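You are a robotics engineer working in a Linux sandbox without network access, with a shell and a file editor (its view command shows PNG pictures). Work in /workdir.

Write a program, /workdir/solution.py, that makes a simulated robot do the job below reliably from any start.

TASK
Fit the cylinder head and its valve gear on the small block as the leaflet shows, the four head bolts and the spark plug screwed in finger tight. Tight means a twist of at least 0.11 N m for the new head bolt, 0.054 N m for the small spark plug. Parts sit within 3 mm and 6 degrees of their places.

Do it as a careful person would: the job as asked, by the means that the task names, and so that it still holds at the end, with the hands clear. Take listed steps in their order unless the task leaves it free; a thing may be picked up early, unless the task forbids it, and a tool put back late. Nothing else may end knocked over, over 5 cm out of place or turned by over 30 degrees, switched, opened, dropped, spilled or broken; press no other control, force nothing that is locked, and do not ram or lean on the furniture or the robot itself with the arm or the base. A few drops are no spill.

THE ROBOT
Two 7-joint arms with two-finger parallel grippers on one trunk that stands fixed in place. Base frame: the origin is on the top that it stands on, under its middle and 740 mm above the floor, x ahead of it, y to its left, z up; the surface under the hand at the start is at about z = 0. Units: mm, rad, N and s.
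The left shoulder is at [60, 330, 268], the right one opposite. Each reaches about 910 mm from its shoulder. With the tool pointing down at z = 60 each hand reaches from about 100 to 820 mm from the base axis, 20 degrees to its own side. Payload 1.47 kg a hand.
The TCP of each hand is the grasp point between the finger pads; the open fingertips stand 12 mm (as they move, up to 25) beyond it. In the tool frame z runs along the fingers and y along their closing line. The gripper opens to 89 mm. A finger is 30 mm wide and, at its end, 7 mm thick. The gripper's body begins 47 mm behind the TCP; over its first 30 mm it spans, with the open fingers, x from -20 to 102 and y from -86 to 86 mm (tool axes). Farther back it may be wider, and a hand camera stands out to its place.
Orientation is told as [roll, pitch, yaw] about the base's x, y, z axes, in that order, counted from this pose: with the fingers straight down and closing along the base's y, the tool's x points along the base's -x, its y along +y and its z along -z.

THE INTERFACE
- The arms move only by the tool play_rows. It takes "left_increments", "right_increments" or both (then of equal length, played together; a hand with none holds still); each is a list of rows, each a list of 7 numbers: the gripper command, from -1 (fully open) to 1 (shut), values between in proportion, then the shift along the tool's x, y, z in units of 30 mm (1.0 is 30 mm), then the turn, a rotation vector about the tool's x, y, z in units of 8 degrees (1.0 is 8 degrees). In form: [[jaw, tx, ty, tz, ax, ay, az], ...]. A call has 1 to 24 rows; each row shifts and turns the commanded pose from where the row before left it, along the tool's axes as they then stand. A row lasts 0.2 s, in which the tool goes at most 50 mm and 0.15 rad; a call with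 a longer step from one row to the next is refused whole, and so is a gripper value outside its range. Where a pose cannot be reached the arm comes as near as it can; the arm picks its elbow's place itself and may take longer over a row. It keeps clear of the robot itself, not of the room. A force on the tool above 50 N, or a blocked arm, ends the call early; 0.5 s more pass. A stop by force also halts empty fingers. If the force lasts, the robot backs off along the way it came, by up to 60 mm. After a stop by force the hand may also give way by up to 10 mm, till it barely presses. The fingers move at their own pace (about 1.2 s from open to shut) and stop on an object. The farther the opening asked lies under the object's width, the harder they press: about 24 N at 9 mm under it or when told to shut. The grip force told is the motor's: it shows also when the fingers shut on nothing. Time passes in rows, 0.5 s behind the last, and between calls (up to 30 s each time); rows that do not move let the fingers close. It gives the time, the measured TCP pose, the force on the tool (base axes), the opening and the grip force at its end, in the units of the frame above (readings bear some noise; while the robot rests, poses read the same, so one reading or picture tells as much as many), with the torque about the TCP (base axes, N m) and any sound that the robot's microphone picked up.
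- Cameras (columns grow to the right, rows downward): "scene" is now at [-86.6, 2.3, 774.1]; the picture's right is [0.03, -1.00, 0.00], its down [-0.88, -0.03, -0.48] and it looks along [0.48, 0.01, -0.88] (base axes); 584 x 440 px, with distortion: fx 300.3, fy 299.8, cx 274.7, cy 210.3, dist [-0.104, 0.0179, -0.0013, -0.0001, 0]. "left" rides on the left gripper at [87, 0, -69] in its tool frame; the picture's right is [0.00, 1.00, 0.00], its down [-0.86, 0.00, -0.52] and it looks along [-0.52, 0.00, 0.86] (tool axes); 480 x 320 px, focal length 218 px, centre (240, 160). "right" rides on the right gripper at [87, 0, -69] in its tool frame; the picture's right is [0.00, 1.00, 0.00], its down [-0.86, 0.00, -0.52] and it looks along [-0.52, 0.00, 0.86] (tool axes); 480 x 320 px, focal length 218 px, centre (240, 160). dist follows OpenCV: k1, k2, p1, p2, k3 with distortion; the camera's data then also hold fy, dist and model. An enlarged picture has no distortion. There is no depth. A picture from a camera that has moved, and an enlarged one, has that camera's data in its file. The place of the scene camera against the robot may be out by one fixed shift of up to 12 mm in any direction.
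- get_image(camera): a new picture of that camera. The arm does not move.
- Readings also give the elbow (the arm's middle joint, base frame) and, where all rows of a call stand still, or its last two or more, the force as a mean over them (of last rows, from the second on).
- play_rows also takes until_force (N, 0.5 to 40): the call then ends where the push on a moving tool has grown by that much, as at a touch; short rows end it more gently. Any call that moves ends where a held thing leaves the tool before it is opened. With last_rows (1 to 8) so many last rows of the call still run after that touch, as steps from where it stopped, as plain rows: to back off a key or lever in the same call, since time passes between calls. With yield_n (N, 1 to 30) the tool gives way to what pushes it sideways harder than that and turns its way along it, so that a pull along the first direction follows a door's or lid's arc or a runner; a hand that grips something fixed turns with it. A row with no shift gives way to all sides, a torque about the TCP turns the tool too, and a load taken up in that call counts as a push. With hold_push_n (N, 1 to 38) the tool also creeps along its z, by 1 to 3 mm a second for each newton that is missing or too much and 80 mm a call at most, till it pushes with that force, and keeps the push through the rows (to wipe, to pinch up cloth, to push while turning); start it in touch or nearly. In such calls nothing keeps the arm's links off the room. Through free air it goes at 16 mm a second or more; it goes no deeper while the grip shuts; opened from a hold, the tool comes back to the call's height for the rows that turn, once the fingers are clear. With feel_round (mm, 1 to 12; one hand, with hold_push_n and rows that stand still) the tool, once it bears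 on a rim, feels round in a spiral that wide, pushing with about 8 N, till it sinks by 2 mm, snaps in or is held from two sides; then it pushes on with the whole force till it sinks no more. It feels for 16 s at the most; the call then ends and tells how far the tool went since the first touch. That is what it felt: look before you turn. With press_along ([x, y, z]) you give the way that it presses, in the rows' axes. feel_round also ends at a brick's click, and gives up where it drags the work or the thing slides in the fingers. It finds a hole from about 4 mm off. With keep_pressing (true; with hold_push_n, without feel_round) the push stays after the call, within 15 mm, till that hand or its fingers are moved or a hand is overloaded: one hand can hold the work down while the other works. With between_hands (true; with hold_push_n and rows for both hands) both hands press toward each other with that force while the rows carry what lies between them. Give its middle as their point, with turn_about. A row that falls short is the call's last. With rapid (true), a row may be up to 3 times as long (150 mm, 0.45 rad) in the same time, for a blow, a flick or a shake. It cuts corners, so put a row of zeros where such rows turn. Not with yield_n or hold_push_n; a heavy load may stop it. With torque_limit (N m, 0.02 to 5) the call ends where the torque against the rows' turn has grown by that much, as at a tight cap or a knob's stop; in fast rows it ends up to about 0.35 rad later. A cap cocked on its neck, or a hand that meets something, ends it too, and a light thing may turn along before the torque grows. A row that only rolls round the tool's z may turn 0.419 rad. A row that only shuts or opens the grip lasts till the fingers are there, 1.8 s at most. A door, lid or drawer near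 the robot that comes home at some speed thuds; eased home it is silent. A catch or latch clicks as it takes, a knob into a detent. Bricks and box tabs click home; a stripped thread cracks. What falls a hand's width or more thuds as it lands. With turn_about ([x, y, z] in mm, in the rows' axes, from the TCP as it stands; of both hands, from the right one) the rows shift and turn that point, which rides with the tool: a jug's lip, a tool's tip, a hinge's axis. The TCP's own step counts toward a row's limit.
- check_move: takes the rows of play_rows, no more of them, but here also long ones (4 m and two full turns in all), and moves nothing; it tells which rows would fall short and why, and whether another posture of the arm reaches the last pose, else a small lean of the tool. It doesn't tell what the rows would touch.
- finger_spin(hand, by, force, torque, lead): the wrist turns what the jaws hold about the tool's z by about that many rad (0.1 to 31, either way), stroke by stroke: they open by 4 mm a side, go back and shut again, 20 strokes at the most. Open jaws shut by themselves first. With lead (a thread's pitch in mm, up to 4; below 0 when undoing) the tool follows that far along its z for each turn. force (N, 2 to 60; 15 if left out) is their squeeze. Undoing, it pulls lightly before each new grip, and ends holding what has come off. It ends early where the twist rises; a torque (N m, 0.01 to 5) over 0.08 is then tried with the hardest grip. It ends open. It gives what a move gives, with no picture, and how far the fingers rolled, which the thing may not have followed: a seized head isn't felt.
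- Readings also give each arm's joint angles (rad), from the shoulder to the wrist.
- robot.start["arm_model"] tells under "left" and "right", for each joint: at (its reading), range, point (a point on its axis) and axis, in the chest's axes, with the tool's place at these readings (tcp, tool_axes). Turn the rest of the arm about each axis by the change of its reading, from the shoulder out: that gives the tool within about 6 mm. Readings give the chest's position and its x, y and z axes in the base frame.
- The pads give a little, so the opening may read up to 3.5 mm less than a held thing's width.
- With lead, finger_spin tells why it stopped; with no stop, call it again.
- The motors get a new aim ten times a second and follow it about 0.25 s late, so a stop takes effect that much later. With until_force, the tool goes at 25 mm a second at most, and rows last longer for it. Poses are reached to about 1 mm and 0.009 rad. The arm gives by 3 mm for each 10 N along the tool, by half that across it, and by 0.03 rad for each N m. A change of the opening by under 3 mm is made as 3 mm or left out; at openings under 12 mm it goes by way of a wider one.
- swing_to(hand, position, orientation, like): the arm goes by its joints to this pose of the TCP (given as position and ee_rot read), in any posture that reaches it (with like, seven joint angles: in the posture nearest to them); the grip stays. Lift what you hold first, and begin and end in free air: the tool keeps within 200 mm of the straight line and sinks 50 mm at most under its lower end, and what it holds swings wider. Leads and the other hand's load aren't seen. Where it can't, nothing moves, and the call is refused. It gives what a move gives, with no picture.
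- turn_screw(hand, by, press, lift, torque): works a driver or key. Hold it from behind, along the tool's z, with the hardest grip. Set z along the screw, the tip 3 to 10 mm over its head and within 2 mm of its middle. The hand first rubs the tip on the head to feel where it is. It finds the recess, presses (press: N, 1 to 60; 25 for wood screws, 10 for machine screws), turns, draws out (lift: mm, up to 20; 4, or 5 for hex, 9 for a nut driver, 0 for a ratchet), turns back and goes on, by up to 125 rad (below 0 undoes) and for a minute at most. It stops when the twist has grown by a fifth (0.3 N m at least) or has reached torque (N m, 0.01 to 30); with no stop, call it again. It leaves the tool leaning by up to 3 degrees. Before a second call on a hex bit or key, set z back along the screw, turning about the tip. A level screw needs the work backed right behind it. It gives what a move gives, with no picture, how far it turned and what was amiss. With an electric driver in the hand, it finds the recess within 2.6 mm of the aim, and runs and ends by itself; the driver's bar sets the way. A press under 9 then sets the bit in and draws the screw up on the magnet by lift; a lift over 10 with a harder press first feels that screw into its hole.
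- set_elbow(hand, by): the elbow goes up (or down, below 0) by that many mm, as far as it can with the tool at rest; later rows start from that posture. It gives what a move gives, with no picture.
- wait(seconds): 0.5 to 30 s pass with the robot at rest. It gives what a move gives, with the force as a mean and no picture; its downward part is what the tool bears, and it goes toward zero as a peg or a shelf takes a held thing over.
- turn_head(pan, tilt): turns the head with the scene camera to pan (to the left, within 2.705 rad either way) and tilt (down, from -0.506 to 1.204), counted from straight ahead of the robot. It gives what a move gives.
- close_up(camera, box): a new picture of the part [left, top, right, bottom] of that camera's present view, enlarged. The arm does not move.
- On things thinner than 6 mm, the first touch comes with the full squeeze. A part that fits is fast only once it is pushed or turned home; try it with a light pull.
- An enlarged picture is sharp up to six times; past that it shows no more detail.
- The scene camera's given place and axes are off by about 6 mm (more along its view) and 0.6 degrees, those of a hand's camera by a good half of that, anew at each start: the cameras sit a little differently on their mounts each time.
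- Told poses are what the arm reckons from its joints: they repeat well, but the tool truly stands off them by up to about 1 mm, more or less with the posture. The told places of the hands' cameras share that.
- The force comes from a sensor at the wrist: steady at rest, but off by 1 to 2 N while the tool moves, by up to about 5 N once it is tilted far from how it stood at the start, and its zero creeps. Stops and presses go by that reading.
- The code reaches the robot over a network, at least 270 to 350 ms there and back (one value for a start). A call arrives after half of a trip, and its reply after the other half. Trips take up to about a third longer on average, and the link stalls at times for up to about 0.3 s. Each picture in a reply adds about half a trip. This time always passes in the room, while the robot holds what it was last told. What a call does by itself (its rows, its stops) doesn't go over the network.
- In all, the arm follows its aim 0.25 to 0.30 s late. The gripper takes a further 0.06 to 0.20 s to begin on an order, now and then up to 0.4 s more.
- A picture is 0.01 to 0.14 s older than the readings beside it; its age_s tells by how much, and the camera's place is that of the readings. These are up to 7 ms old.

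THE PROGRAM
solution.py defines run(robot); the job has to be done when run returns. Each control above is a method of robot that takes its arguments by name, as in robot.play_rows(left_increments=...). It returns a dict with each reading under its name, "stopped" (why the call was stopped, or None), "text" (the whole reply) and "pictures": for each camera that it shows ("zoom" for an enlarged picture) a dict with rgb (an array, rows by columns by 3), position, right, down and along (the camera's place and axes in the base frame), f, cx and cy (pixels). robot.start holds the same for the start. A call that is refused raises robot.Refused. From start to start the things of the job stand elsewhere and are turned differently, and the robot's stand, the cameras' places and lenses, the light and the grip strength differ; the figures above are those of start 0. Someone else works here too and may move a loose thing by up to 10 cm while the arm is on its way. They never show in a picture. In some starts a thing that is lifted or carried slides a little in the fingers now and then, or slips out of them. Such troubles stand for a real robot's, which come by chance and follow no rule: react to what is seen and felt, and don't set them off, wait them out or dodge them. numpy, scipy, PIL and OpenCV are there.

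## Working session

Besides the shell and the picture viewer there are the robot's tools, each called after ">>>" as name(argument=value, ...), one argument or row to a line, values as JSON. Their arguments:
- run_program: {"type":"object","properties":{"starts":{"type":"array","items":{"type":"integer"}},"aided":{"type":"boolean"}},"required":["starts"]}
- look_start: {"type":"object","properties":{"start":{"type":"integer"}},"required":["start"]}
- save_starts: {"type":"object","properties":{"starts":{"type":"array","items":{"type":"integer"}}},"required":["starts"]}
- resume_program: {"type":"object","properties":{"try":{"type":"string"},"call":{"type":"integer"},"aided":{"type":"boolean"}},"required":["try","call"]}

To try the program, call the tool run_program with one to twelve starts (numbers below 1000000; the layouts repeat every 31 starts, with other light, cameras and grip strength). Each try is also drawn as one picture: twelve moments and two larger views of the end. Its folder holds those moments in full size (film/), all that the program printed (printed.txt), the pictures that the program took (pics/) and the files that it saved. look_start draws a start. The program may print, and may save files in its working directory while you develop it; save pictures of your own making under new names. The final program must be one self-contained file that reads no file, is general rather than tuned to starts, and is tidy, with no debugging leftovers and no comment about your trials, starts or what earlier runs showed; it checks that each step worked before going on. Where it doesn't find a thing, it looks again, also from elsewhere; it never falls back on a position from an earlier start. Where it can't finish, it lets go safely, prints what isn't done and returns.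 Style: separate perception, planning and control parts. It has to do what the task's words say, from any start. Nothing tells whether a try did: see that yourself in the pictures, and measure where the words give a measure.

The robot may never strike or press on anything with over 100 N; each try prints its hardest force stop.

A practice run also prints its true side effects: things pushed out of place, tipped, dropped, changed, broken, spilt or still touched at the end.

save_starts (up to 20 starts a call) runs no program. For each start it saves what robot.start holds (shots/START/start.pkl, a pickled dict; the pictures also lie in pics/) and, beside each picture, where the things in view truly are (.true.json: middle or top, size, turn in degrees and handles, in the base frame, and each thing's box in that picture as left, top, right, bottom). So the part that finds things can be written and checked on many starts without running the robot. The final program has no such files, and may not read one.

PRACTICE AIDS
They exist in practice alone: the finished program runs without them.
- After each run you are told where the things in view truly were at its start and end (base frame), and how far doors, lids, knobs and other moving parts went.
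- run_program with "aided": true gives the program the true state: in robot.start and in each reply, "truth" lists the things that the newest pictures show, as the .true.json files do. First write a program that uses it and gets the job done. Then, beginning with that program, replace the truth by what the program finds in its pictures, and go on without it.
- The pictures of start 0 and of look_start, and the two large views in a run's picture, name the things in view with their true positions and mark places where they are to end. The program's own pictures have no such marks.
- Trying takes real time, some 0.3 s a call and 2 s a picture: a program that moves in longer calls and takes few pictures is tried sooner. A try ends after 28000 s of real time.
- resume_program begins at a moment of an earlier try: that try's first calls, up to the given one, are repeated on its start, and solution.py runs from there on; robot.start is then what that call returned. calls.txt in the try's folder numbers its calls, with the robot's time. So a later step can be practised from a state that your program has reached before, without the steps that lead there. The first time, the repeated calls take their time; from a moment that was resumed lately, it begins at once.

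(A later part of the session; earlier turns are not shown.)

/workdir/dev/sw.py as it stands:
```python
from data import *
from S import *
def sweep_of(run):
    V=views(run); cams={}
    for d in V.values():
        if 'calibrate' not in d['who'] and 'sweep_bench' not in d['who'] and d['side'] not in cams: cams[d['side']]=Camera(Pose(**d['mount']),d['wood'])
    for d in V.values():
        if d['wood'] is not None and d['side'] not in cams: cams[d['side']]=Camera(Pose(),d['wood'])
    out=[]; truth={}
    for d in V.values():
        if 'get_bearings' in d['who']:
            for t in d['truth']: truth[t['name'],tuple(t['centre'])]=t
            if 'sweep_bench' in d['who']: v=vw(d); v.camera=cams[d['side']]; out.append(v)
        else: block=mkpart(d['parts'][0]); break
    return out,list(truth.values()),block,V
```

```bash
cd /workdir; cat src/c1_view.py src/c2_fit.py
```

```text
# ----------------------------------------------------------------------------------------------
# Perception: pictures
# ----------------------------------------------------------------------------------------------

@dataclass
class Camera:
    """What is learnt about a hand's camera on this run."""
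    mount: Pose = Pose()        # its true place, counted from its told place
    wood: np.ndarray = None     # the bench's hue as it sees it


class View:
    """An enlarged picture with its pinhole camera, and the hand that may hide some of it."""

    def __init__(self, picture, camera, hand):
        self.rgb, self.f = picture['rgb'], picture['f']
        self.centre = np.array([picture['cx'], picture['cy']]) - 0.5
        self.told = Pose(picture['position'], np.transpose([picture[k] for k in ('right', 'down', 'along')]))
        self.camera, self.hand = camera, hand
        self._fields = {}

    @property
    def eye(self):
        return self.told @ self.camera.mount

    def project(self, points):
        eye = self.eye
        q = (np.asarray(points, float) - eye.p) @ eye.R
        return self.centre + self.f * q[..., :2] / np.maximum(q[..., 2:], 1.0)

    def scale(self, point):
        """Pixels per mm at a point."""
        eye = self.eye
        return self.f / max(1.0, float((point - eye.p) @ eye.R[:, 2]))

    def inside(self, pixels, margin=2.0):
        height, width = self.rgb.shape[:2]
        return ((pixels >= margin) & (pixels <= [width - 1 - margin, height - 1 - margin])).all(-1)

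    def shows(self, point, radius=0.0):
        """Whether the ball round a point lies in the picture; with a radius below 0, whether it touches it."""
        return bool(self.inside(self.project(point), radius * self.scale(point)))

    def sample(self, image, pixels):
        pixels = np.asarray(pixels, np.float32)
        return cv2.remap(image, pixels[..., 0], pixels[..., 1], cv2.INTER_LINEAR, borderMode=cv2.BORDER_REPLICATE)

    def smooth(self, blur):
        return cv2.GaussianBlur(self.rgb.astype(np.float32), (0, 0), blur)

    def colours(self):
        """Logarithmic brightness, and the hue as red against blue and as red and blue against green."""
        red, green, blue = cv2.split(np.log(self.smooth(1.2) + 6))
        return (red + green + blue) / 3, cv2.merge([red - blue, (red + blue) / 2 - green])

    def material(self, name):
        """The pixels that have a material's colour."""
        if name not in self._fields:
            light, hue = self.colours()
            warm, purple = cv2.split(hue - self.camera.wood.astype(np.float32))
            bench = (np.hypot(warm / 0.17, purple / 0.03) < 1) & (light > 3.4)
            rack = (warm > -0.08) & (warm < 0.45) & (purple > 0.025)
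            plate = (warm < -0.48) & (light > 3)
            self._fields.update(
                {'any': np.ones_like(bench), 'not bare': ~(bench | plate)}, ground=bench | rack | plate, plate=plate,
                steel=(warm < -0.15) & (warm > -0.56) & (purple > 0),
                blue=(warm < -0.7) & (purple > 0.09),
                orange=warm > 0.25,
                brass=(purple < -0.06) & (warm > -0.25) & (light > 4.5))
        return self._fields[name]

    def edge_field(self, blur):
        """Per pixel the doubled direction of the colour's slope, of length near 1 on a clear edge."""
        blur = max(1.0, round(2 * blur) / 2)
        if blur not in self._fields:
            image = self.smooth(blur)
            gx, gy = cv2.Sobel(image, -1, 1, 0, scale=blur / 8), cv2.Sobel(image, -1, 0, 1, scale=blur / 8)
            xx, yy, xy = (gx * gx).sum(2), (gy * gy).sum(2), (gx * gy).sum(2)
            weight = xx + yy + (0.035 * (image.mean(2) + 25)) ** 2
            self._fields[blur] = cv2.merge([(xx - yy) / weight, 2 * xy / weight]).astype(np.float16)
        return self._fields[blur].astype(np.float32)


def bench_hue(views):
    """The commonest hue of the well lit pixels."""
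    hues = np.vstack([hue[::4, ::4][light[::4, ::4] > 3.8] for light, hue in (view.colours() for view in views)])
    common = np.median(hues, 0)
    for radius in (0.2, 0.1, 0.08):
        common = np.median(hues[np.linalg.norm(hues - common, axis=1) < radius], 0)
    return common


class Grid:
    """Square cells over a rectangle of the bench; arrays on it are indexed [y, x]."""

    def __init__(self, low, high, pitch):
        self.low, self.pitch = np.array(low[:2], float), pitch
        self.shape = tuple(int(count) for count in np.ceil((np.array(high[:2]) - self.low) / pitch)[::-1])

    def cells(self, points):
        return (np.asarray(points)[..., :2] - self.low) / self.pitch

    def place(self, cells):
        return self.low + self.pitch * np.asarray(cells, float)

    def read(self, array, points):
        column, row = np.moveaxis(np.clip(self.cells(points).round().astype(int), 0, np.array(self.shape[::-1]) - 1), -1, 0)
        return array[row, column]

    def fill(self, array, points, value):
        """Paints the convex hull of the points."""
        hull = cv2.convexHull((16 * self.cells(points)).round().astype(np.int32))
        return cv2.fillConvexPoly(array, hull, float(value), shift=4)

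    def flatten(self, view, image, z):
        """An image of a view as it lies on the plane at height z; 0 where the view does not reach."""
        eye = view.eye
        lens = np.array([[view.f, 0, view.centre[0]], [0, view.f, view.centre[1]], [0, 0, 1]])
        plane = np.transpose([self.pitch * X, self.pitch * Y, [*self.low, z] - eye.p])
        return cv2.warpPerspective(image.astype(np.float32), lens @ eye.R.T @ plane, self.shape[::-1],
                                   flags=cv2.INTER_LINEAR | cv2.WARP_INVERSE_MAP)


# ----------------------------------------------------------------------------------------------
# Perception: fitting a part's model to the edges in pictures
# ----------------------------------------------------------------------------------------------

def visible_edges(part, view, others):
    """The part's edge points that the view shows, with their pixels and their normals in the picture.

    Last comes the number of points that a wider picture from the same place would show.
    """
    eye = view.eye.p
    points, tangents = part.outline(eye)
    for other in (part, view.hand, *others):
        aside = np.linalg.norm(np.cross(other.middle - eye, unit(part.middle - eye)))
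        if aside < other.kind.radius + part.kind.radius:
            clear = ~other.hides(points, eye)
            points, tangents = points[clear], tangents[clear]
    pixels = view.project(points)
    seen = view.inside(pixels)
    along = unit(view.project(points[seen] + 0.1 * tangents[seen]) - pixels[seen])
    return points[seen], pixels[seen], along @ [[0, 1], [-1, 0]], len(points)


def share_in_sight(part, view, others):
    """How much of what a part shows to the camera is in the picture and not behind other things."""
    points, _ = part.outline(view.eye.p)
    return len(visible_edges(part, view, others)[0]) / max(1, np.count_nonzero(~part.hides(points, view.eye.p)))


def agreement(part, views, others=(), shifts=np.zeros((1, 3)), blur=0.4):
    """For each shift of the part, how well the pictures' edges run along the model's: about 0 to 1.

    The ends of a part on its side count as much as its flanks, or any straight edge would pass for it.
    """
    total, count, least = np.zeros(len(shifts)), 0, 12
    for view in views:
        points, pixels, normals, unhidden = visible_edges(part, view, others)
        if len(points):
            doubled = np.stack([normals[:, 0] ** 2 - normals[:, 1] ** 2, 2 * normals[:, 0] * normals[:, 1]], 1)
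            thin = 1 + len(points) * len(shifts) // 600_000
            if part.on_side:
                common = doubled.mean(0)
                doubled = (doubled - common) / max(0.3, 1 - common @ common)
            field = view.edge_field(blur * view.scale(part.middle))
            found = view.sample(field, view.project(points[::thin] + shifts[:, None]))
            total += thin * (found * doubled[::thin]).sum((1, 2))
            count, least = count + len(points), max(least, 0.8 * unhidden)
    return total / max(count, least)


def by_score(result):
    return result[0]


def align(part, views, others, reach, turns=(0,)):
    """The best of the level shifts within reach and of these turns, with its agreement."""
    pitch = max(0.7, reach / 12)
    steps = pitch * np.arange(-int(reach / pitch), int(reach / pitch) + 1)
    shifts = np.array([[x, y, 0] for x in steps for y in steps if np.hypot(x, y) <= reach])
    results = []
    for turn in turns:
        turned = part.turned(Z, turn)
        scores = agreement(turned, views, others, shifts, 0.8 * pitch)
        results.append((scores.max(), turned.moved(Pose(shifts[scores.argmax()]))))
    return max(results, key=by_score)


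@dataclass
class Matches:
    """Model points, in the part's own frame, and the edges found for them in one view."""
    view: View
    points: np.ndarray
    pixels: np.ndarray
    normals: np.ndarray
    weights: np.ndarray

    def misses(self, pose):
        """By how many mm each model point misses its edge, weighted."""
        return ((self.view.project(pose(self.points)) - self.pixels) * self.normals).sum(1) * self.weights


def match_edges(part, view, others, reach):
    """Looks across each visible model edge, as far as `reach`, for the clearest step in colour."""
    points, pixels, normals, _ = visible_edges(part, view, others)
    if not len(points):
        return None
    scale = view.scale(part.middle)
    span = max(2.5, reach * scale)
    offsets = np.linspace(-span, span, 21)
    pitch = offsets[1] - offsets[0]
    profiles = view.sample(view.smooth(max(0.8, span / 6)), pixels[:, None] + offsets[:, None] * normals[:, None])
    slopes = np.linalg.norm(np.gradient(profiles, axis=1), axis=2) / (profiles.mean((1, 2)) + 25)[:, None]
    rows, best = np.arange(len(points)), (slopes * (1 - 0.6 * (offsets / span) ** 2)).argmax(1).clip(1, 19)
    before, peak, after = (slopes[rows, best + step] for step in (-1, 0, 1))
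    between = np.clip((after - before) / np.maximum(2 * (2 * peak - before - after), 1e-6), -1, 1)
    found = pixels + (offsets[best] + between * pitch)[:, None] * normals
    strength = peak / pitch * max(1.0, span / 6)
    weights = strength / np.hypot(strength, 0.04) * (peak >= 0.97 * np.maximum(before, after)) * view.inside(found)
    return Matches(view, part.pose.inverse()(points), found, normals, weights / scale)


def moved(pose, about, freedoms, amounts):
    """The pose after so many steps of each freedom; a freedom is a shift and a turn about a point."""
    twist = np.asarray(amounts) @ freedoms
    return pose.turned(twist[3:], 1, about).shifted(twist[:3])


def freedoms_of(shifts=(), turns=()):
    """Ways to move, each as long as the move that is to be expected along it."""
    freedoms = np.array([[*shift, 0, 0, 0] for shift in shifts] + [[0, 0, 0, *turn] for turn in turns], float)
    return freedoms[freedoms.any(1)]


def refine(part, views, others, freedoms, reaches=(1.6, 1.0, 0.6), about=None):
    """Moves the part along its freedoms until its edges lie on those in the views."""
    start, about, amounts = part.pose, part.middle if about is None else about, np.zeros(len(freedoms))
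    for reach in reaches:
        matches = [found for found in (match_edges(part, view, others, reach) for view in views) if found]

        def misses(trial):
            pose = moved(start, about, freedoms, trial)
            return np.concatenate([found.misses(pose) for found in matches] + [0.3 * trial])

        amounts = least_squares(misses, amounts, loss='cauchy', f_scale=reach / 4, max_nfev=12).x
        part = Part(part.kind, moved(start, about, freedoms, amounts))
    return part


def best_views(views, part, count=3):
    """The views of a part from the few places that look down on it most steeply."""
    showing = [view for view in views if view.inside(view.project(part.outline(view.eye.p)[0])).mean() > 0.1]
    slants = [round(1 - unit(view.eye.p - part.middle)[2], 3) for view in showing]
    return [view for view, slant in zip(showing, slants) if slant in sorted(set(slants))[:count]]


def locate(part, views, others=(), reach=6.0, turn=6.0, height_play=0.0, tip_play=0.0):
    """Finds a part near where it is thought to be. Gives the agreement and the part as found."""
    half = np.ptp(part.corners[:, :2], axis=0).max() / 2
    count = int(np.ceil(turn / np.degrees(1.8 / half))) if part.period else 0
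    _, part = align(part, views, others, reach, turn / max(count, 1) * np.arange(-count, count + 1))
    freedoms = freedoms_of([3 * X, 3 * Y, height_play * Z], [6 * Z * bool(part.period), tip_play * X, tip_play * Y])
    part = refine(part, views, others, freedoms, ((4, 3) if height_play > 8 else ()) + (1.6, 1.0, 0.6))
    return float(agreement(part, views, others)[0]), part


def locate_fallen(part, views, others, reach, turn):
    """Like `locate`, for a part that may also have come to rest on something, or with one side raised."""
    score, part = locate(part, views, others, reach, turn)
    guesses, size = [part], part.kind.radius
    for tipped in (part.turned(heading(angle), 6 + 120 / size) for angle in range(0, 360, 45)):
        guesses.append(tipped.moved(Pose((part.corners[:, 2].min() - tipped.corners[:, 2].min()) * Z)))
    aligned = sorted((align(guess, views, others, 8 + size / 6, (-5, 0, 5)) for guess in guesses), key=by_score)
    askew = [locate(guess, views, others, 3, 3, height_play=10, tip_play=5) for _, guess in aligned[-3:]]
    possible = [(better - 0.1, other) for better, other in askew if other.corners[:, 2].min() > -3]
    return max([(score, part), *possible], key=by_score)


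def follow_slide(part, views, pivot, closing):
    """A held part as the views show it: between the pads it may have sunk, or swung about the closing line."""
    lever = np.linalg.norm(np.cross(part.corners - pivot, closing), axis=1).max()
    sinkings, results = np.outer(np.arange(-1, 12), -Z), []
    for swing in np.linspace(-24, 24, 2 * int(lever / 4) + 5):
        swung = part.pose.turned(closing, swing, pivot)
        scores = agreement(Part(part.kind, swung), views, (), sinkings, 0.8)
        results.append((scores.max() - abs(swing) / 300, Part(part.kind, swung.shifted(sinkings[scores.argmax()]))))
    freedoms = freedoms_of([Z, 0.5 * np.cross(Z, closing), 0.3 * closing], [60 / lever * closing])
    still, slid = (refine(start, views, (), freedoms, (1.0, 0.6), pivot)
                   for start in (part, max(results, key=by_score)[1]))
    clearly = agreement(slid, views)[0] > max(0.3, agreement(still, views)[0] + 0.17)
    return slid if clearly and np.linalg.norm(slid.corners - part.corners, axis=1).max() > 2.5 else part


def right_way_up(part, views, others):
    """A level part with a hollow underside, upright or upside down as the views show it.

    The few edges of its top are also found on its underside, so that upright it has to win clearly.
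    """
    results = [locate(guess, views, others, 1.5) for guess in (part, part.turned(part.pose.R[:, 1], 180))]
    return max(results, key=lambda result: result[0] - 0.11 * result[1].upright)[1]


def read_roll(shaft, views, others):
    """The camshaft's pose, rolled about its axis to where the views show its lobes."""
    rolls = np.arange(-180, 180, 2.5)
    scores = np.zeros(len(rolls))
    for view in views:
        seen = refine(shaft, [view], others, freedoms_of([X, Y]))
        for index, roll in enumerate(rolls):
            for kind in LOBES:
                scores[index] += agreement(Part(kind, seen.pose @ Pose(R=rotation(X, roll))), [view], [seen, *others], blur=0.25)[0]
    return shaft.pose @ Pose(R=rotation(X, rolls[ndimage.gaussian_filter1d(scores, 1.5, mode='wrap').argmax()]))


def roll_of(pose):
    """By how much a level shaft's lobes are turned from pointing up."""
    return bearing([pose.R[2, 2], pose.R[2, 1]])
```

```bash
cd /workdir; cat src/c3_search.py src/c4_scene.py
```

```text
# ----------------------------------------------------------------------------------------------
# Perception: searching the bench
# ----------------------------------------------------------------------------------------------

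BENCH = Grid((-40, -800), (760, 800), 2.0)


def blanked(view, parts):
    """1 where a view shows neither the hand nor these parts, else 0. Things may stand on the block's plate."""
    free = np.ones(view.rgb.shape[:2], np.uint8)
    for part in (view.hand, *parts):
        if view.shows(part.middle, -part.kind.radius):
            for solid in part.kind.solids:
                if solid is not PLATE:
                    pixels = view.project(part.pose(solid.corners))
                    cv2.fillConvexPoly(free, cv2.convexHull(pixels.round().astype(np.int32)), 0)
    return cv2.erode(free, np.ones((5, 5)))


def material_map(views, material, z, known=()):
    """The share of the views that see a material at each cell of the plane at height z."""
    sums = np.zeros((*BENCH.shape, 2), np.float32)
    for view in views:
        free = blanked(view, known)
        sums += BENCH.flatten(view, cv2.merge([free, free * view.material(material)]), z)
    return sums[..., 1] / np.maximum(sums[..., 0], 0.5)


def signed_distance(mask):
    """For each cell of the bench the mm to the mask; below 0 inside it."""
    outside, inside = (cv2.distanceTransform(side.astype(np.uint8), cv2.DIST_L2, 5) for side in (~mask, mask))
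    return BENCH.pitch * np.clip(outside - inside, -500, 500)


def find_clutter(views):
    """Where the bench ends, or bears something wider than any part: the leaflet, a bottle, the robot."""
    labels, _ = ndimage.label(material_map(views, 'ground', 0) > 0.2)
    taken = labels != 1 + np.bincount(labels.ravel())[1:].argmax()
    core = (signed_distance(taken) < -54) | (signed_distance(labels == 0) < -30) & (material_map(views, 'any', 0) < 0.5)
    clutter = (taken & (signed_distance(core) < 80)).astype(np.uint8)
    for centre, radius in ROBOT_FEET:
        BENCH.fill(clutter, ring(centre, radius)[:, 0], 1)
    return clutter > 0


def likely_places(part, views, known, clutter, count):
    """The part, shifted and turned to where a patch of its colour has its size and shape."""
    solids = [part.pose(solid.corners) for solid in part.kind.solids]
    corners = np.vstack(solids)[:, :2]
    share = material_map(views, part.kind.material, solids[0][:, 2].max(), known)
    half = BENCH.pitch * np.ceil(np.hypot(*corners.T).max() / BENCH.pitch + 4)
    stamp = Grid([-half] * 2, [half + BENCH.pitch / 2] * 2, BENCH.pitch)
    rim_weight = 2.5 if part.kind.radius < 50 else 1.2
    yaws, scores = np.arange(0, max(part.period, 1), 10), []
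    for yaw in yaws:
        inner = np.zeros(stamp.shape, np.float32)
        for points in solids:
            stamp.fill(inner, points @ rotation(Z, yaw).T, 1)
        rim = cv2.dilate(inner, np.ones((7, 7))) - inner
        scores.append(cv2.filter2D(share ** 2, -1, inner / inner.sum() - rim_weight * rim / rim.sum()))
    tie_break = np.linspace(0, 1e-6, share.size).reshape(share.shape)
    best, best_yaw = np.max(scores, 0) + tie_break, yaws[np.argmax(scores, 0)]
    window = 2 * int(np.ptp(corners, axis=0).min() / 2 / BENCH.pitch + 1) + 1
    peaks = (best == ndimage.maximum_filter(best, window)) & (best > 0.02) & (signed_distance(clutter) > 4)
    rows, columns = np.nonzero(peaks)
    order = np.argsort(-best[rows, columns])[:count]
    return [Part(part.kind, Pose.level([*BENCH.place((column, row)), 0], best_yaw[row, column]) @ part.pose)
            for row, column in zip(rows[order], columns[order])]


def resting(part, known):
    """The part, lifted onto the block's plate where it would else be sunk in it."""
    corners = part.corners
    for block in (other for other in known if other.kind is BLOCK):
        own = block.pose.inverse()(corners)
        sunk = (PLATE.distance(own * [1, 1, 0] + Z) < -0.5) & (own[:, 2] < PLATE.high[2])
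        feet = own[:, 2] < own[:, 2].min() + 2
        if sunk[feet].mean() > 0.6:
            return part.moved(Pose((PLATE.high[2] - own[:, 2].min()) * Z))
        if sunk.any():
            return part.moved(Pose((PLATE.high[2] - own[sunk, 2].min()) / 2 * Z))
    return part


def search(kind, views, known, clutter, fallen=False):
    """The parts of a kind that the views show, apart from those known, each with its agreement, the best first."""
    results, reach = [], 5 + kind.radius / 10
    for pose in kind.laid_out + (kind.fallen if fallen else ()):
        guesses = likely_places(Part(kind, pose), views, known, clutter, kind.count + int(2 + 80 / kind.radius))
        for rank, guess in enumerate(resting(guess, known) for guess in guesses):
            near = best_views(views, guess)
            turn = 30 if guess.period == 60 else 90 if guess.on_side and kind.radius < 15 else 8
            for flip in ((0, 180) if guess.period == 360 else (0,)) if near else ():
                part = guess.turned(Z, flip)
                if fallen and rank <= kind.count and not part.on_stand:
                    score, part = locate_fallen(part, near, known, reach, turn)
                else:
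                    score, part = locate(part, near, known, reach, turn, height_play=12 * (kind is BLOCK))
                results.append((score * min(1, 1.5 * sum(share_in_sight(part, view, known) for view in near)), part))
    return distinct(results, known)


def colour_share(part, views):
    """How much of what the views show just inside a part's rim has its colour."""
    points = 0.8 * part.corners + 0.2 * part.middle
    return np.mean([view.sample(np.float32(view.material(part.kind.material)), view.project(points[None])) for view in views])


def search_work(kind, views, known):
    """Like `search`, but warier, for a part that has fallen onto the block or onto what is fitted there."""
    deck = next(part for part in known if part.kind is BLOCK).pose(DECK * Z)
    grid, guesses = Grid(deck - 75, deck + 75, max(1.5, kind.radius / 20)), []
    heights = np.zeros(grid.shape, np.float32)
    solids = [part.pose(solid.corners) for part in known for solid in part.kind.solids]
    for corners in sorted(solids, key=lambda corners: corners[:, 2].max()):
        grid.fill(heights, corners, corners[:, 2].max())
    rows, columns = np.nonzero(heights >= DECK)
    for pose in kind.fallen + (() if kind.stand else (Pose(),)):
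        for yaw in range(0, max(1, int(Part(kind, pose).period)), 6):
            part = Part(kind, Pose.level(deck, yaw) @ pose)
            rests = cv2.dilate(heights, grid.fill(np.zeros(grid.shape, np.uint8), 0.8 * part.corners + 0.2 * deck, 1))
            shifts = np.column_stack([grid.place(np.transpose([columns, rows])), rests[rows, columns]]) - deck
            scores = agreement(part, views, (), shifts, grid.pitch / 1.5)
            for _ in range(6):
                best = shifts[scores.argmax()]
                guesses.append((scores.max(), part.moved(Pose(best))))
                scores[np.linalg.norm(shifts - best, axis=1) < 10] = 0
    if kind in WIDE_KINDS:
        results = [locate_fallen(part, views, known, 5, 4) for _, part in sorted(guesses, key=by_score)[-6:]]
        results += [locate_fallen(part.turned(part.pose.R[:, 2], 180), views, known, 2, 2) for _, part in results]
    else:
        results = [locate(part, views, known, 2, 4, height_play=2) for _, part in distinct(guesses, known)[:8]]
    return distinct([(0.85 * score, part) for score, part in results if colour_share(part, views) > 0.2], known)


def distinct(results, known):
    """The (agreement, part) pairs, the best first, without those that overlap a better or a known part."""
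    found = []
    for score, part in sorted(results, key=by_score, reverse=True):
        if not any(part.overlaps(other) for other in [*known, *(better for _, better in found)]):
            found.append((score, part))
    return found


def calibrate(camera, views, block):
    """Learns the camera's mount from views of the bare deck. Gives the block as this camera then sees it."""
    sightings = [(view, *locate(block, [view], reach=12, turn=2, height_play=12)) for view in views]
    matches = [match_edges(seen, view, (), 0.6) for view, score, seen in sightings if score > 0.7]
    spread = np.array([4, 4, 7, 0.4, 0.4, 0.4, 10, 10, 3])

    def block_pose(values):
        return Pose.level([block.pose.p[0] + values[6], block.pose.p[1] + values[7], 0], block.pose.yaw + values[8])

    def misses(values):
        camera.mount = Pose(values[:3], rotation(values[3:6], 1))
        return np.concatenate([found.misses(block_pose(values)) for found in matches] + [values / spread])

    values = least_squares(misses, np.zeros(9), loss='soft_l1', f_scale=0.5).x
    if len(matches) >= 3 and np.median(np.abs(misses(values))) < 0.5:
        return Part(BLOCK, block_pose(values))
    camera.mount = Pose()
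    return None


# ----------------------------------------------------------------------------------------------
# Perception: what stands where
# ----------------------------------------------------------------------------------------------

LEVELS = np.array([6, 10, 18, 30, 44, 70, 100, 130, 165, 200, 240, 280])
CONVINCING = {CAMSHAFT: 0.25, PLUG: 0.42, DOWEL: 0.45}


def convincing(part):
    """The least agreement at which a part is taken to be there. On its side, its flanks mirror the bench."""
    return CONVINCING.get(part.kind, 0.5) * (0.85 if part.on_side else 1)


class Scene:
    """The parts as last seen, and the height of whatever else stands on the bench."""

    def __init__(self):
        self.block, self.loose, self.fitted = None, [], []
        self.lost = []          # parts that slipped away, or were not where they seemed to be
        self.clutter = np.zeros(BENCH.shape, bool)
        self.relief = np.full((*BENCH.shape, len(LEVELS)), 500, np.float32)     # the mm to what reaches each level

    @property
    def parts(self):
        return [self.block, *self.fitted, *self.loose] if self.block else []

    def besides(self, *parts):
        return [other for other in self.parts if other not in parts]

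    def loose_ones(self, kind):
        return [part for part in self.loose if part.kind is kind]

    def fitted_ones(self, kind):
        return [part for part in self.besides(*self.loose) if part.kind is kind]

    def fitted_at(self, kind, place):
        return next((part for part in self.fitted_ones(kind) if apart(part.pose.p, place) < 10), None)

    def bare_washers(self):
        """The fitted washers that no bolt holds yet."""
        return [washer for washer in self.fitted_ones(WASHER) if not self.fitted_at(BOLT, washer.pose.p)]

    def loosen(self, part):
        self.fitted.remove(part)
        self.loose.append(part)

    def lose(self, part):
        if part in self.loose:
            self.loose.remove(part)
        self.lost.append(part)

    def lost_ones(self, kind):
        return [part for part in self.lost if part.kind is kind]

    def missing(self, kind):
        return kind.count - len(self.loose_ones(kind)) - len(self.fitted_ones(kind))

    def supposing(self, part, instead):
        """The scene as it would be with one loose part in the place of another."""
        scene = copy(self)
        scene.loose = [part if other is instead else other for other in self.loose]
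        return scene

    def see_block_at(self, pose):
        """Each arm has its own reckoning of the block; what is fitted on it goes along."""
        was = self.block.pose
        for part in (self.block, *self.fitted):
            part.pose = part.pose.turned(Z, pose.yaw - was.yaw, was.p).shifted(pose.p - was.p)

    def find_block(self, views):
        self.clutter = find_clutter(views)
        cameras = {id(view.camera): view.camera for view in views}.values()
        results = [result for camera in cameras for result in search(
            BLOCK, [view for view in views if view.camera is camera], [], self.clutter)]
        score, block = max(results, key=by_score, default=(0, None))
        if score > 0.6:
            self.block = Part(BLOCK, Pose.level(block.pose.p * [1, 1, 0], block.pose.yaw))

    def take_stock(self, views):
        """Brings the scene up to date with views of the whole bench."""
        self.clutter = find_clutter(views)
        for part in list(self.loose):
            near = best_views(views, part)
            if near and locate(part, near, self.besides(part))[0] < 0.8 * convincing(part):
                self.lose(part)
        for kind in LOOSE_KINDS:
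            self.find_missing(kind, views)
        self.map_heights(views)

    def find_missing(self, kind, views):
        """Looks on the bench for the parts of a kind that are not known."""
        if self.missing(kind) > 0:
            self.take_in(kind, search(kind, views, self.parts, self.clutter, fallen=bool(self.lost_ones(kind))))

    def take_in(self, kind, results):
        """Adds the convincing results of a search, but none where a part was twice sought in vain."""
        found = [part for score, part in results if score > convincing(part) and not self._is_lettering(part)
                 and sum(apart(part.middle, gone.middle) < 4 for gone in self.lost_ones(kind)) < 2]
        self.loose += found[:self.missing(kind)]
        self._line_up_washers()

    def _is_lettering(self, part):
        """The white letters on the block's plate look much like a small steel part."""
        return part.kind.material == 'steel' and LETTERING.distance(self.block.pose.inverse()(part.middle)) < 0

    def _line_up_washers(self):
        """Washers on their rail get their x axis along it."""
        washers = [part for part in self.loose + self.lost if part.kind is WASHER and part.on_stand]
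        places = np.array([part.pose.p for part in washers])
        if washers and np.ptp(places, axis=0).max() > 20:
            along = np.linalg.svd(places - places.mean(0))[2][0]
            for part in washers:
                part.pose = Pose.level(part.pose.p, bearing(along))

    def map_heights(self, views):
        """Racks get the height that goes with their parts; wider things reach up as far as no view sees through."""
        stuff = ndimage.binary_opening(material_map(views, 'not bare', 3, self.parts) > 0.7, np.ones((5, 5)))
        stuff = ndimage.binary_closing(stuff, np.ones((7, 7)))
        heights = 30.0 * stuff
        places = BENCH.place(np.moveaxis(np.indices(BENCH.shape)[::-1], 0, -1))
        nearest = np.full(BENCH.shape, 30.0)
        for part in (part for part in self.loose if part.on_stand and part.kind is not CAMSHAFT):
            beyond = np.linalg.norm(places - part.middle[:2], axis=-1) - part.kind.radius / 3
            heights[stuff & (beyond < nearest)] = part.kind.stand
            BENCH.fill(heights, part.corners, part.kind.stand)
            nearest = np.minimum(nearest, beyond)
        foreign = stuff & (material_map(views, 'ground', 3) < 0.3)
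        tall = self.clutter | foreign & (signed_distance(signed_distance(foreign) < -16) < 24)
        for below, level in zip(LEVELS[3:], LEVELS[4:]):
            heights[tall] = level
            tall &= material_map(views, 'ground', level) < 0.2
        self.relief = np.dstack([signed_distance(heights > below) for below in (0, *LEVELS[:-1])])

    def clearances(self, points, besides=()):
        """For the bench with what stands on it, and for each part nearby, the mm from each point; below 0 inside."""
        aside, above = BENCH.read(self.relief, points), points[:, 2:] - LEVELS
        outside = np.hypot(np.maximum(aside, 0), np.maximum(above, 0))
        yield np.minimum(points[:, 2] + 1.0, np.where(outside > 0, outside, np.maximum(aside, above)).min(1))
        for part in self.besides(*besides):
            near = ((points - part.middle) ** 2).sum(1) < (part.kind.radius + 30) ** 2
            if near.any():
                room = np.full(len(points), 30.0)
                room[near] = part.distance(points[near])
                yield room

    def clearance(self, points):
        """The mm from the nearest of the points to the nearest thing."""
        return min(room.min() for room in self.clearances(points))

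    def open_ground(self, places, besides=()):
        """For each place on the bench the mm to the nearest thing that stands on it."""
        rooms = [part.distance(places) for part in self.besides(*besides)]
        return np.min([BENCH.read(self.relief, places)[:, 0], *rooms], 0)
```

```bash
cd /workdir; cat dev/x_log.py dev/mock.py dev/x_slip.py dev/t50.py; cat dev/data.py; ls; ls runs 2>/dev/null | tail -5
```

```text
import pickle as _pk, time as _tm, traceback as _tb, signal as _sg, os as _os, sys as _sys
_T0=_tm.time(); _out=open('log.txt','w'); _bin=open('views.pkl','wb'); _J=[None]; _N=[0,0]; _LIMIT=70*60
np.set_printoptions(precision=2,suppress=True,linewidth=200)
_NAMES={'head':'cylinder head','gasket':'head gasket','camshaft':'short camshaft','cap':'camshaft cap','bolt':'head bolt','plug':'spark plug','washer':'head washer','tappet':'tappet','spring':'valve spring','dowel':'head dowel'}
class _Abort(BaseException): pass
def _alarm(*a): raise _Abort('watchdog')
def _arm_alarm(t):
    try: _sg.signal(_sg.SIGALRM,_alarm); _sg.alarm(t)
    except ValueError: pass
def _rd(): return _J[0].hands.arms['left'].readings
def _say(s): print(f"{_N[0]:4d} {_rd()['clock']:5.0f} {_tm.time()-_T0:4.0f} {s}",file=_out,flush=True)
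def _dp(p): return (p.kind.name,p.pose.p.copy(),p.pose.R.copy())
def _true(p):
    tr=[t for t in _rd().get('truth',[]) if _NAMES.get(p.kind.name,'?') in t['name']]
    if not tr: return ''
    t=min(tr,key=lambda t:np.linalg.norm(t['centre']-p.middle)); d=t['centre']-p.middle
    return f" true{d.round(1)} t{t['tilt']}" if np.linalg.norm(d)<25 else ' true?'
def _wrap(cls,name,after):
    f=getattr(cls,name)
    def g(self,*a,**k):
        r=f(self,*a,**k); after(self,r,*a,**k); return r
    setattr(cls,name,g)
_call0=Arm._call
def _call(self,control,**k):
    if _tm.time()-_T0>_LIMIT: raise _Abort('time limit')
    _arm_alarm(900); r=_call0(self,control,**k); _arm_alarm(500); _N[0]+=1
    t=r['text']; extra=[l for l in t.split('\n') if any(w in l for w in ('sound','out of reach','fall short','felt','first touch','rolled'))]
    if r.get('stopped') or extra: _say(f"   {control} {self.side[0]} {[x for x in k if 'incre' not in x and x not in('hand','by','torque','lead')]} at{self.pose.p.round()} STOP={r.get('stopped')} | {' / '.join(extra)[:260]}")
    return r
Arm._call=_call
def _pics(self,views,*a,**k):
    J=_J[0]; who=[]; f=_sys._getframe(2)
    while f and len(who)<6: who.append(f.f_code.co_name); f=f.f_back
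    who=[w for w in who if w not in('g','pictures_of','<genexpr>','<listcomp>')]
    for v in views:
        _N[1]+=1
        _pk.dump(dict(n=_N[1],call=_N[0],who=who,side=self.side,jpg=cv2.imencode('.jpg',v.rgb,[cv2.IMWRITE_JPEG_QUALITY,96,cv2.IMWRITE_JPEG_SAMPLING_FACTOR,cv2.IMWRITE_JPEG_SAMPLING_FACTOR_444])[1],
            f=v.f,centre=v.centre,told=v.told.__dict__,mount=v.camera.mount.__dict__,wood=v.camera.wood,hand=v.hand.pose.__dict__,width=round(self.width),
            parts=[_dp(p) for p in J.scene.parts],held=J.hands.held and _dp(J.hands.held),truth=_rd().get('truth',[])),_bin)
    _bin.flush()
_wrap(Arm,'pictures',_pics)
def _held(h,what):
    if h.held:
        p=h.held.moved(h.arm.pose); h.arm.pictures_of(p.corners,6)
        _say(f"  {what} #{_N[1]} {p.kind.name} {p.middle.round(1)} w{h.arm.width:.1f} F{np.array(h.arm._reading('force')).round(1)}{_true(p)}")
_rise0=Arm.rise
def _rise(self,by,**k):
    h=_J[0].hands; lifting=_sys._getframe(1).f_code.co_name=='take'
    if lifting: _held(h,'gripped')
    r=_rise0(self,by,**k)
    if lifting: _held(h,'lifted')
    return r
Arm.rise=_rise
_wrap(Hands,'travel',lambda h,r,goal:_held(h,'entry'))
_wrap(Hands,'lower',lambda h,r,goal,push:_say(f"  lowered left={r:.1f} aside{(h.arm.pose.p-goal.p)[:2].round(1)}"))
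_wrap(Hands,'screw_in',lambda h,r,t:_say(f"  screwed {r}"))
_wrap(Eyes,'get_bearings',lambda e,r:_say(f"bearings {[(s,p.p.round(1),round(p.yaw,1)) for s,p in e.hands.blocks.items()]} missing {[(k.name,e.scene.missing(k)) for k in LOOSE_KINDS if e.scene.missing(k)]}"))
_wrap(Eyes,'survey',lambda e,r:_say(f"SURVEY missing {[(k.name,e.scene.missing(k)) for k in LOOSE_KINDS if e.scene.missing(k)]}"))
_wrap(Eyes,'seek',lambda e,r,kind,near:_say(f"SEEK {kind.name} {near.round()} {r} {[p.middle.round() for p in e.scene.loose_ones(kind)]}"))
_wrap(Eyes,'examine',lambda e,r,way:_say(f"  examined #{_N[1]} {way.part.kind.name} {way.part.middle.round(1)}{_true(way.part)}"+(f" roll{roll_of(way.part.pose):.1f}" if way.part.kind is CAMSHAFT else '')))
_wrap(Eyes,'confirm',lambda e,r,part,v:_say(f"  confirmed #{_N[1]} {part.middle.round(1)}{_true(part)}"))
_wrap(Eyes,'look_over',lambda e,r,part:r or _say(f"  NOT SEEN #{_N[1]} {part.kind.name}{_true(part)}"))
def _prep(j,r,step,place,*a):
    w=r[0]; _say(f"way {step.kind.name} {w.side} lean{w.lean} hold{holds_of(w.part).index(w.hold)} tw{wrist_twist(w.side,w.pick):.0f} open{w.opening} g{w.grasp.p.round()} crowd{crowding(j.scene,w.pick,w.opening,[w.part]):.0f}"+(f" SPOT{w.spot.p}" if w.spot else f" seat tilt{w.place(step,step.seat(j.scene,place)).tilt:.0f}"))
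_wrap(Job,'prepare',_prep)
def _rev(j,r,step,place,part,meant):
    off=step.seat(j.scene,place).inverse()@part.pose
    _say(f"  placed #{_N[1]} {part.kind.name} off{off.p.round(1)} roll{roll_of(off):.1f}{_true(part)} {'ok' if part in j.scene.fitted else 'AGAIN'}")
_wrap(Job,'review',_rev)
_wrap(Setback,'__init__',lambda s,r,what,tool=None:_say(f"SETBACK {what}"))
_watch0=Eyes.watch_load
def _watch(e,hold):
    a=e.hands.held.pose; _watch0(e,hold); b=e.hands.held.pose
    if np.linalg.norm(a.p-b.p)+np.linalg.norm(a.turn_to(b))>0.01: _say(f"  SLID #{_N[1]} {(b.p-a.p).round(1)} {a.turn_to(b).round(1)}{_true(e.hands.held.moved(e.hands.arm.pose))}")
Eyes.watch_load=_watch
Defeat.__init__=lambda s,what:(Exception.__init__(s,what),_say(f"DEFEAT {what}"))[0]
_wrap(Job,'__init__',lambda j,r,robot:_J.__setitem__(0,j))
_run=run
def run(robot):
    try: _run(robot); _say('END '+str(_J[0].undone()))
    except BaseException: print(_tb.format_exc()[-900:]); _say('CRASH '+_tb.format_exc()[-1500:])
    _arm_alarm(0)
import sys,os; sys.path.insert(0,'/workdir/dev')
import data, pickle, numpy as np
from scipy.spatial.transform import Rotation
data.build(os.environ.get('TAIL','/workdir/dev/x_log.py'),'/tmp/M.py'); sys.path.insert(0,'/tmp'); os.makedirs('/tmp/mock',exist_ok=True); os.chdir('/tmp/mock')
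import M
K={k.name:k for k in (M.BLOCK,*M.LOOSE_KINDS)}; mk=lambda t:M.Part(K[t[0]],M.Pose(t[1],t[2]))
b,l,cl,rel=pickle.load(open(f'/tmp/scene{sys.argv[1]}.pkl','rb'))
class Robot:
    class Refused(Exception): pass
    def __init__(s):
        s.P={'left':M.Pose.tool((317,44,374),0),'right':M.Pose.tool((403,-227,288),0)}; s.w={'left':88.7,'right':88.7}; s.t=0; s.start=s.rd()
    def rd(s,stopped=None):
        d=dict(clock=s.t,stopped=stopped,text='',pictures={})
        for k,p in s.P.items():
            d.update({k+'_position':p.p,k+'_ee_rot':Rotation.from_matrix(p.R@M.TOOL_DOWN).as_euler('xyz'),k+'_grip_width':s.w[k],k+'_force':[0,0,0],k+'_joint angles':[0]*6+[np.radians(M.wrist_twist(k,p))*M.SIDE_SIGN[k]]})
        return d
    def play_rows(s,**k):
        side='left' if 'left_increments' in k else 'right'; rows=k[side+'_increments']; assert 1<=len(rows)<=24
        for r in rows:
            assert np.linalg.norm(r[1:4])*30<=50 and np.linalg.norm(r[4:])*8<=8.6,r
            s.P[side]=s.P[side]@M.Pose(np.array(r[1:4])*30,M.rotation(np.array(r[4:])*8,1)); s.t+=.2
            w=(1-r[0])/2*88.7; f=sys._getframe(); 
            if w<1:
                while f and f.f_code.co_name!='take': f=f.f_back
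                if f: s.w[side]=f.f_locals['way'].hold.width
            else: s.w[side]=w
        if 'hold_push_n' in k:
            f=sys._getframe()
            while f and 'goal' not in f.f_locals: f=f.f_back
            s.P[side]=f.f_locals['goal']
        return s.rd()
    def check_move(s,**k): return s.rd()
    def set_elbow(s,**k): return s.rd()
    def swing_to(s,hand,position,orientation,like): s.P[hand]=M.Pose.tool(position,np.degrees(orientation[2])); return s.rd()
    def finger_spin(s,hand,**k): s.P[hand]=s.P[hand].shifted(-7.5*M.Z); return s.rd('the twist at the wrist rose to the torque asked for')
    def close_up(s,camera,box):
        e=s.P[camera]@M.HAND_CAMERA; k=480/(box[2]-box[0]); d=s.rd()
        d['pictures']['zoom']=dict(rgb=np.full((320,480,3),120,np.uint8),f=218*k,cx=(240-box[0])*k,cy=(160-box[1])*k,position=e.p,right=e.R[:,0],down=e.R[:,1],along=e.R[:,2]); return d
M.locate=lambda part,*a,**k:(1.0,M.Part(part.kind,part.pose)); M.read_roll=lambda s,*a:s.pose; M.calibrate=lambda c,v,b:M.Part(b.kind,b.pose)
def fb(s,v): s.block=mk(b); s.clutter=cl
def ts(s,v):
    s.loose=[mk(x) for x in l]
    if len(sys.argv)>2:
        c=s.loose_ones(M.CAMSHAFT)[0]; c.pose=c.pose@M.Pose(R=M.rotation(M.X,float(sys.argv[2])))
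M.Scene.find_block=fb; M.Scene.take_stock=ts; M.Scene.map_heights=lambda s,v:setattr(s,'relief',rel)
M.run(Robot())


_LIMIT=110*60
_rng=[None]; _todo={}
def _plan_slips(j):
    _rng[0]=r=np.random.default_rng(int(abs(_rd()['left_position'][0]*10)+abs(j.scene.block.pose.p[1])))
    for k,p in ((DOWEL,.7),(GASKET,.4),(HEAD,.35),(SPRING,.7),(TAPPET,1),(CAMSHAFT,.5),(CAP,1),(WASHER,.7),(BOLT,.9),(PLUG,.7)):
        _todo[k]=int(r.random()<p)+(k in (TAPPET,CAP) and r.random()<.5)
_wrap(Eyes,'get_bearings',lambda e,r:_plan_slips(_J[0]))
_travel1=Hands.travel; _fresh=[False]
_wrap(Hands,'take',lambda h,r,way:_fresh.__setitem__(0,way.turn is not None and not way.part.on_block))
def _travel(h,goal):
    fresh,_fresh[0]=_fresh[0],False
    if fresh and h.held and _todo[h.held.kind] and (_rng[0].random()<.7 or h.held.kind.count==1 or _J[0].scene.missing(h.held.kind)+len(_J[0].scene.loose_ones(h.held.kind))<=1):
        _todo[h.held.kind]-=1; arm=h.arm; rows=arm._rows(h.path(goal),45,8.3)
        k=max(1,int(len(rows)*_rng[0].uniform(.1,.85))); k=max(1,min(k,len(rows)-3)); rows=rows[:k+2]
        for row,_ in rows[k-1:]: row[0]=Arm._jaw_for(h.held_width+14)
        for first in range(0,len(rows),24)[::-1][::-1]:
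            arm._play([r for r,_ in rows[first:first+24]])
        arm.aim=arm.pose; arm.grip(0); _say(f'FORCED {h.held.kind.name} at {h.held.moved(arm.pose).middle.round()} tilt{arm.pose.tilt:.0f}')
        h.check_hold()
    _travel1(h,goal)
Hands.travel=_travel
def _truths(kind): return [(tuple(int(x) for x in t['centre']),t['tilt']) for t in _rd().get('truth',[]) if _NAMES[kind.name] in t['name']]
_wrap(Eyes,'seek',lambda e,r,kind,near:_say(f"   truth #{_N[1]} {_truths(kind)} believed {[(p.middle.round(),round(p.pose.R[2,2],1)) for p in e.scene.loose_ones(kind)]}"))
_wrap(Eyes,'seek_on_work',lambda e,r,kind:_say(f"WORK #{_N[1]} {_truths(kind)} believed {[(p.middle.round(),round(p.pose.R[2,2],1)) for p in e.scene.loose_ones(kind)]}"))
_fill1=Job.fill
def _fill(j,step,place):
    try: _fill1(j,step,place)
    except Defeat:
        if step.kind in (HEAD,CAMSHAFT) or j.hands.held: raise
        _say(f'GIVEN UP {step.kind.name} {_truths(step.kind)}')
        j.scene.fitted.append(Part(step.kind,step.seat(j.scene,place)))
        if j.scene.missing(step.kind)<0: j.scene.loose.remove(j.scene.loose_ones(step.kind)[0])
        if j.hands.arm is None: j.hands.use('left')
Job.fill=_fill
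Job.tighten=lambda j,step,part:j.tight.append(part)
from sw import *
def scene_at(run,n):
    f=f'/tmp/sc_{run}.pkl'
    if not os.path.exists(f):
        vs,tr,block,V=sweep_of(run); sc=Scene(); sc.block=block; sc.take_stock(vs); pickle.dump((sc.clutter,sc.relief),open(f,'wb'))
    V=views(run); sc=Scene(); sc.clutter,sc.relief=pickle.load(open(f,'rb')); ps=vw(V[n]).parts
    sc.block=ps[0]; sc.fitted=[p for p in ps[1:] if p.on_block]; sc.loose=[p for p in ps[1:] if not p.on_block]
    return sc,V
def say(sc,step,part,place=None,n=0):
    t=time.time(); seat=step.seat(sc,place or step.places[-1]); w=plan_move(sc,step,seat,[part],{'left':0,'right':8},[],n)
    if w is None: print('  none',f'{time.time()-t:.0f}s')
    elif isinstance(w,Drag): print('  drag',w.side,w.by.round(),'tilt',round(w.pick.tilt),'crowd',round(crowding(sc,w.pick,0,[part])),f'{time.time()-t:.0f}s')
    else: print('  way',w.side,'hold',holds_of(part).index(w.hold),'lean',w.lean,'crowd',round(crowding(sc,w.pick,w.opening,[part])),w.spot and (w.spot.p.round(),round(w.spot.tilt)),f'{time.time()-t:.0f}s')
    return w
if __name__=='__main__':
  for run,n,K,rng in (('032_start39',316,WASHER,None),('032_start38',417,BOLT,None),('032_start47',465,TAPPET,None),('032_start18',1478,SPRING,None),('032_start38',119,SPRING,None),('032_start34',76,DOWEL,range(65,73)),('032_start45',485,HEAD,range(477,485)),('032_start43',118,GASKET,-1),('032_start34',402,HEAD,-1))[int(sys.argv[1])::2]:
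    if run=='032_start39': 
        sc,V=scene_at(run,315); sc.loose.append(Part(WASHER,Pose((450,-180,0))))
    else: sc,V=scene_at(run,n)
    if rng==-1: sc.lost=[Part(K,Pose())]; sc.take_in(K,search_work(K,[vw(V[k]) for k in range(n-2,n+1)],sc.parts))
    elif rng: sc.lost=[Part(K,Pose())]; sc.find_missing(K,[vw(V[k]) for k in rng])
    part=sc.loose_ones(K)[-1]; step=next(s for s in STEPS if s.kind is K); print(run,K.name,part.middle.round(),round(part.pose.tilt))
    for i in range(4):
        w=say(sc,step,part,n=i)
        if w is None: break
        if isinstance(w,Drag): part.pose=part.pose.shifted(w.by)
        elif w.spot: part.pose=w.spot
        else: break
import sys,pickle,glob,os,importlib.util,time,numpy as np,cv2
sys.path.insert(0,'/workdir/dev')
from mont import mont
def build(tail=None,out='/workdir/dev/S.py'):
    src=''.join(open(f).read() for f in sorted(glob.glob('/workdir/src/*.py')))
    if tail: src+=open(tail).read()
    open(out,'w').write(src)
if __name__=='__main__':
    build(sys.argv[1] if len(sys.argv)>1 else None,'/workdir/solution.py'); sys.exit()
build()
import S
np.set_printoptions(precision=2,suppress=True,linewidth=160)
def mkviews(d,cams):
    out=[]; H,W=d['rgb'].shape[:2]; R=d['told']['R']
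    for r in range(0,H,320):
        for c in range(0,W,480):
            v=S.View(dict(rgb=np.ascontiguousarray(d['rgb'][r:r+320,c:c+480]),f=d['f'],cx=d['centre'][0]+.5-c,cy=d['centre'][1]+.5-r,position=d['told']['p'],right=R[:,0],down=R[:,1],along=R[:,2]),cams[d['side']],S.Part(S.fingers(89),S.Pose(**d['tool'])))
            v.side=d['side']; out.append(v)
    return out
def load(start):
    f=sorted(glob.glob(f'/workdir/runs/01[89]_start{start}/data.pkl'))[-1]; d=pickle.load(open(f,'rb'))
    cams={s:S.Camera() for s in ('left','right')}
    for k in ('views','cal'): d[k]=[v for x in d[k] for v in mkviews(x,cams)]
    for s in cams: cams[s].wood=S.bench_hue([v for v in d['views'] if v.side==s])
    d['cams']=cams; d['dir']=os.path.dirname(f); return d
def bgr(v): return np.ascontiguousarray(v.rgb[:,:,::-1])
def overlay(v,part,others=(),size=300,margin=1.25):
    c=v.project(part.middle); r=part.kind.radius*v.scale(part.middle)*margin; k=size/2/r
    M=np.array([[k,0,size/2-k*c[0]],[0,k,size/2-k*c[1]]]); im=cv2.warpAffine(bgr(v),M,(size,size),flags=cv2.INTER_CUBIC)
    _,px,_,_=S.visible_edges(part,v,others)
    for p in px@M[:,:2].T+M[:,2]: cv2.circle(im,tuple(int(x) for x in np.round(p*8)),7,(0,255,0),-1,cv2.LINE_AA,3)
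    return im
TR={0:(335,-20),1:(335,-20),2:(335,180),3:(335,30),4:(285,-70),5:(235,230),6:(285,130),7:(285,230),8:(335,-20),9:(285,130),10:(335,-220),11:(335,-120)}
NAMES={'head':'cylinder head','gasket':'head gasket','camshaft':'short camshaft','cap':'camshaft cap','bolt':'head bolt','plug':'spark plug','washer':'head washer','tappet':'tappet','spring':'valve spring','dowel':'head dowel'}
def calibrated(s):
    d=load(s); b=S.Part(S.BLOCK,S.Pose.level([*TR[s],0],-90))
    for side,cam in d['cams'].items():
        vs=[v for v in d['cal'] if v.side==side][:6]+[v for v in d['views'] if v.side==side and v.shows(b.pose([0,0,80]),10)]
        r=S.calibrate(cam,vs,b)
        if r is None: print('nocal',s,side); cam.mount=S.Pose()
    d['block']=b; return d
KINDS={k.name:k for k in (S.BLOCK,*S.LOOSE_KINDS)}
def mkpart(t): return S.Part(KINDS[t[0]],S.Pose(t[1],t[2]))
def mkv(d):
    R=d['told']['R']; return S.View(dict(rgb=d['rgb'],f=d['f'],cx=d['centre'][0]+.5,cy=d['centre'][1]+.5,position=d['told']['p'],right=R[:,0],down=R[:,1],along=R[:,2]),S.Camera(S.Pose(**d['mount']),d['wood']),S.Part(S.fingers(d['width']),S.Pose(**d['hand'])))
def log(run):
    L=pickle.load(open(glob.glob(f'/workdir/runs/{run}*/log.pkl')[0],'rb'))
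    for r in L:
        if 'views' in r: r['views']=[mkv(v) for v in r['views']]
        if 'part' in r: r['part']=mkpart(r['part']); r['others']=[mkpart(o) for o in r['others']]
    return L
def views(run):
    f=open((glob.glob(f'/workdir/runs/{run}/views.pkl') or glob.glob(f'/workdir/runs/{run}*/views.pkl'))[0],'rb'); out={}
    while True:
        try: d=pickle.load(f)
        except Exception: break
        out[d['n']]=d
    return out
def vw(d):
    v=mkv(dict(d,rgb=cv2.imdecode(d['jpg'],1))); v.parts=[mkpart(p) for p in d['parts']]; v.held=d['held'] and mkpart(d['held']); v.d=d; return v
dev
log.txt
old
pics
runs
shots
solution.py
src
start0
032_start43
032_start45
032_start46
032_start47
032_start50
```

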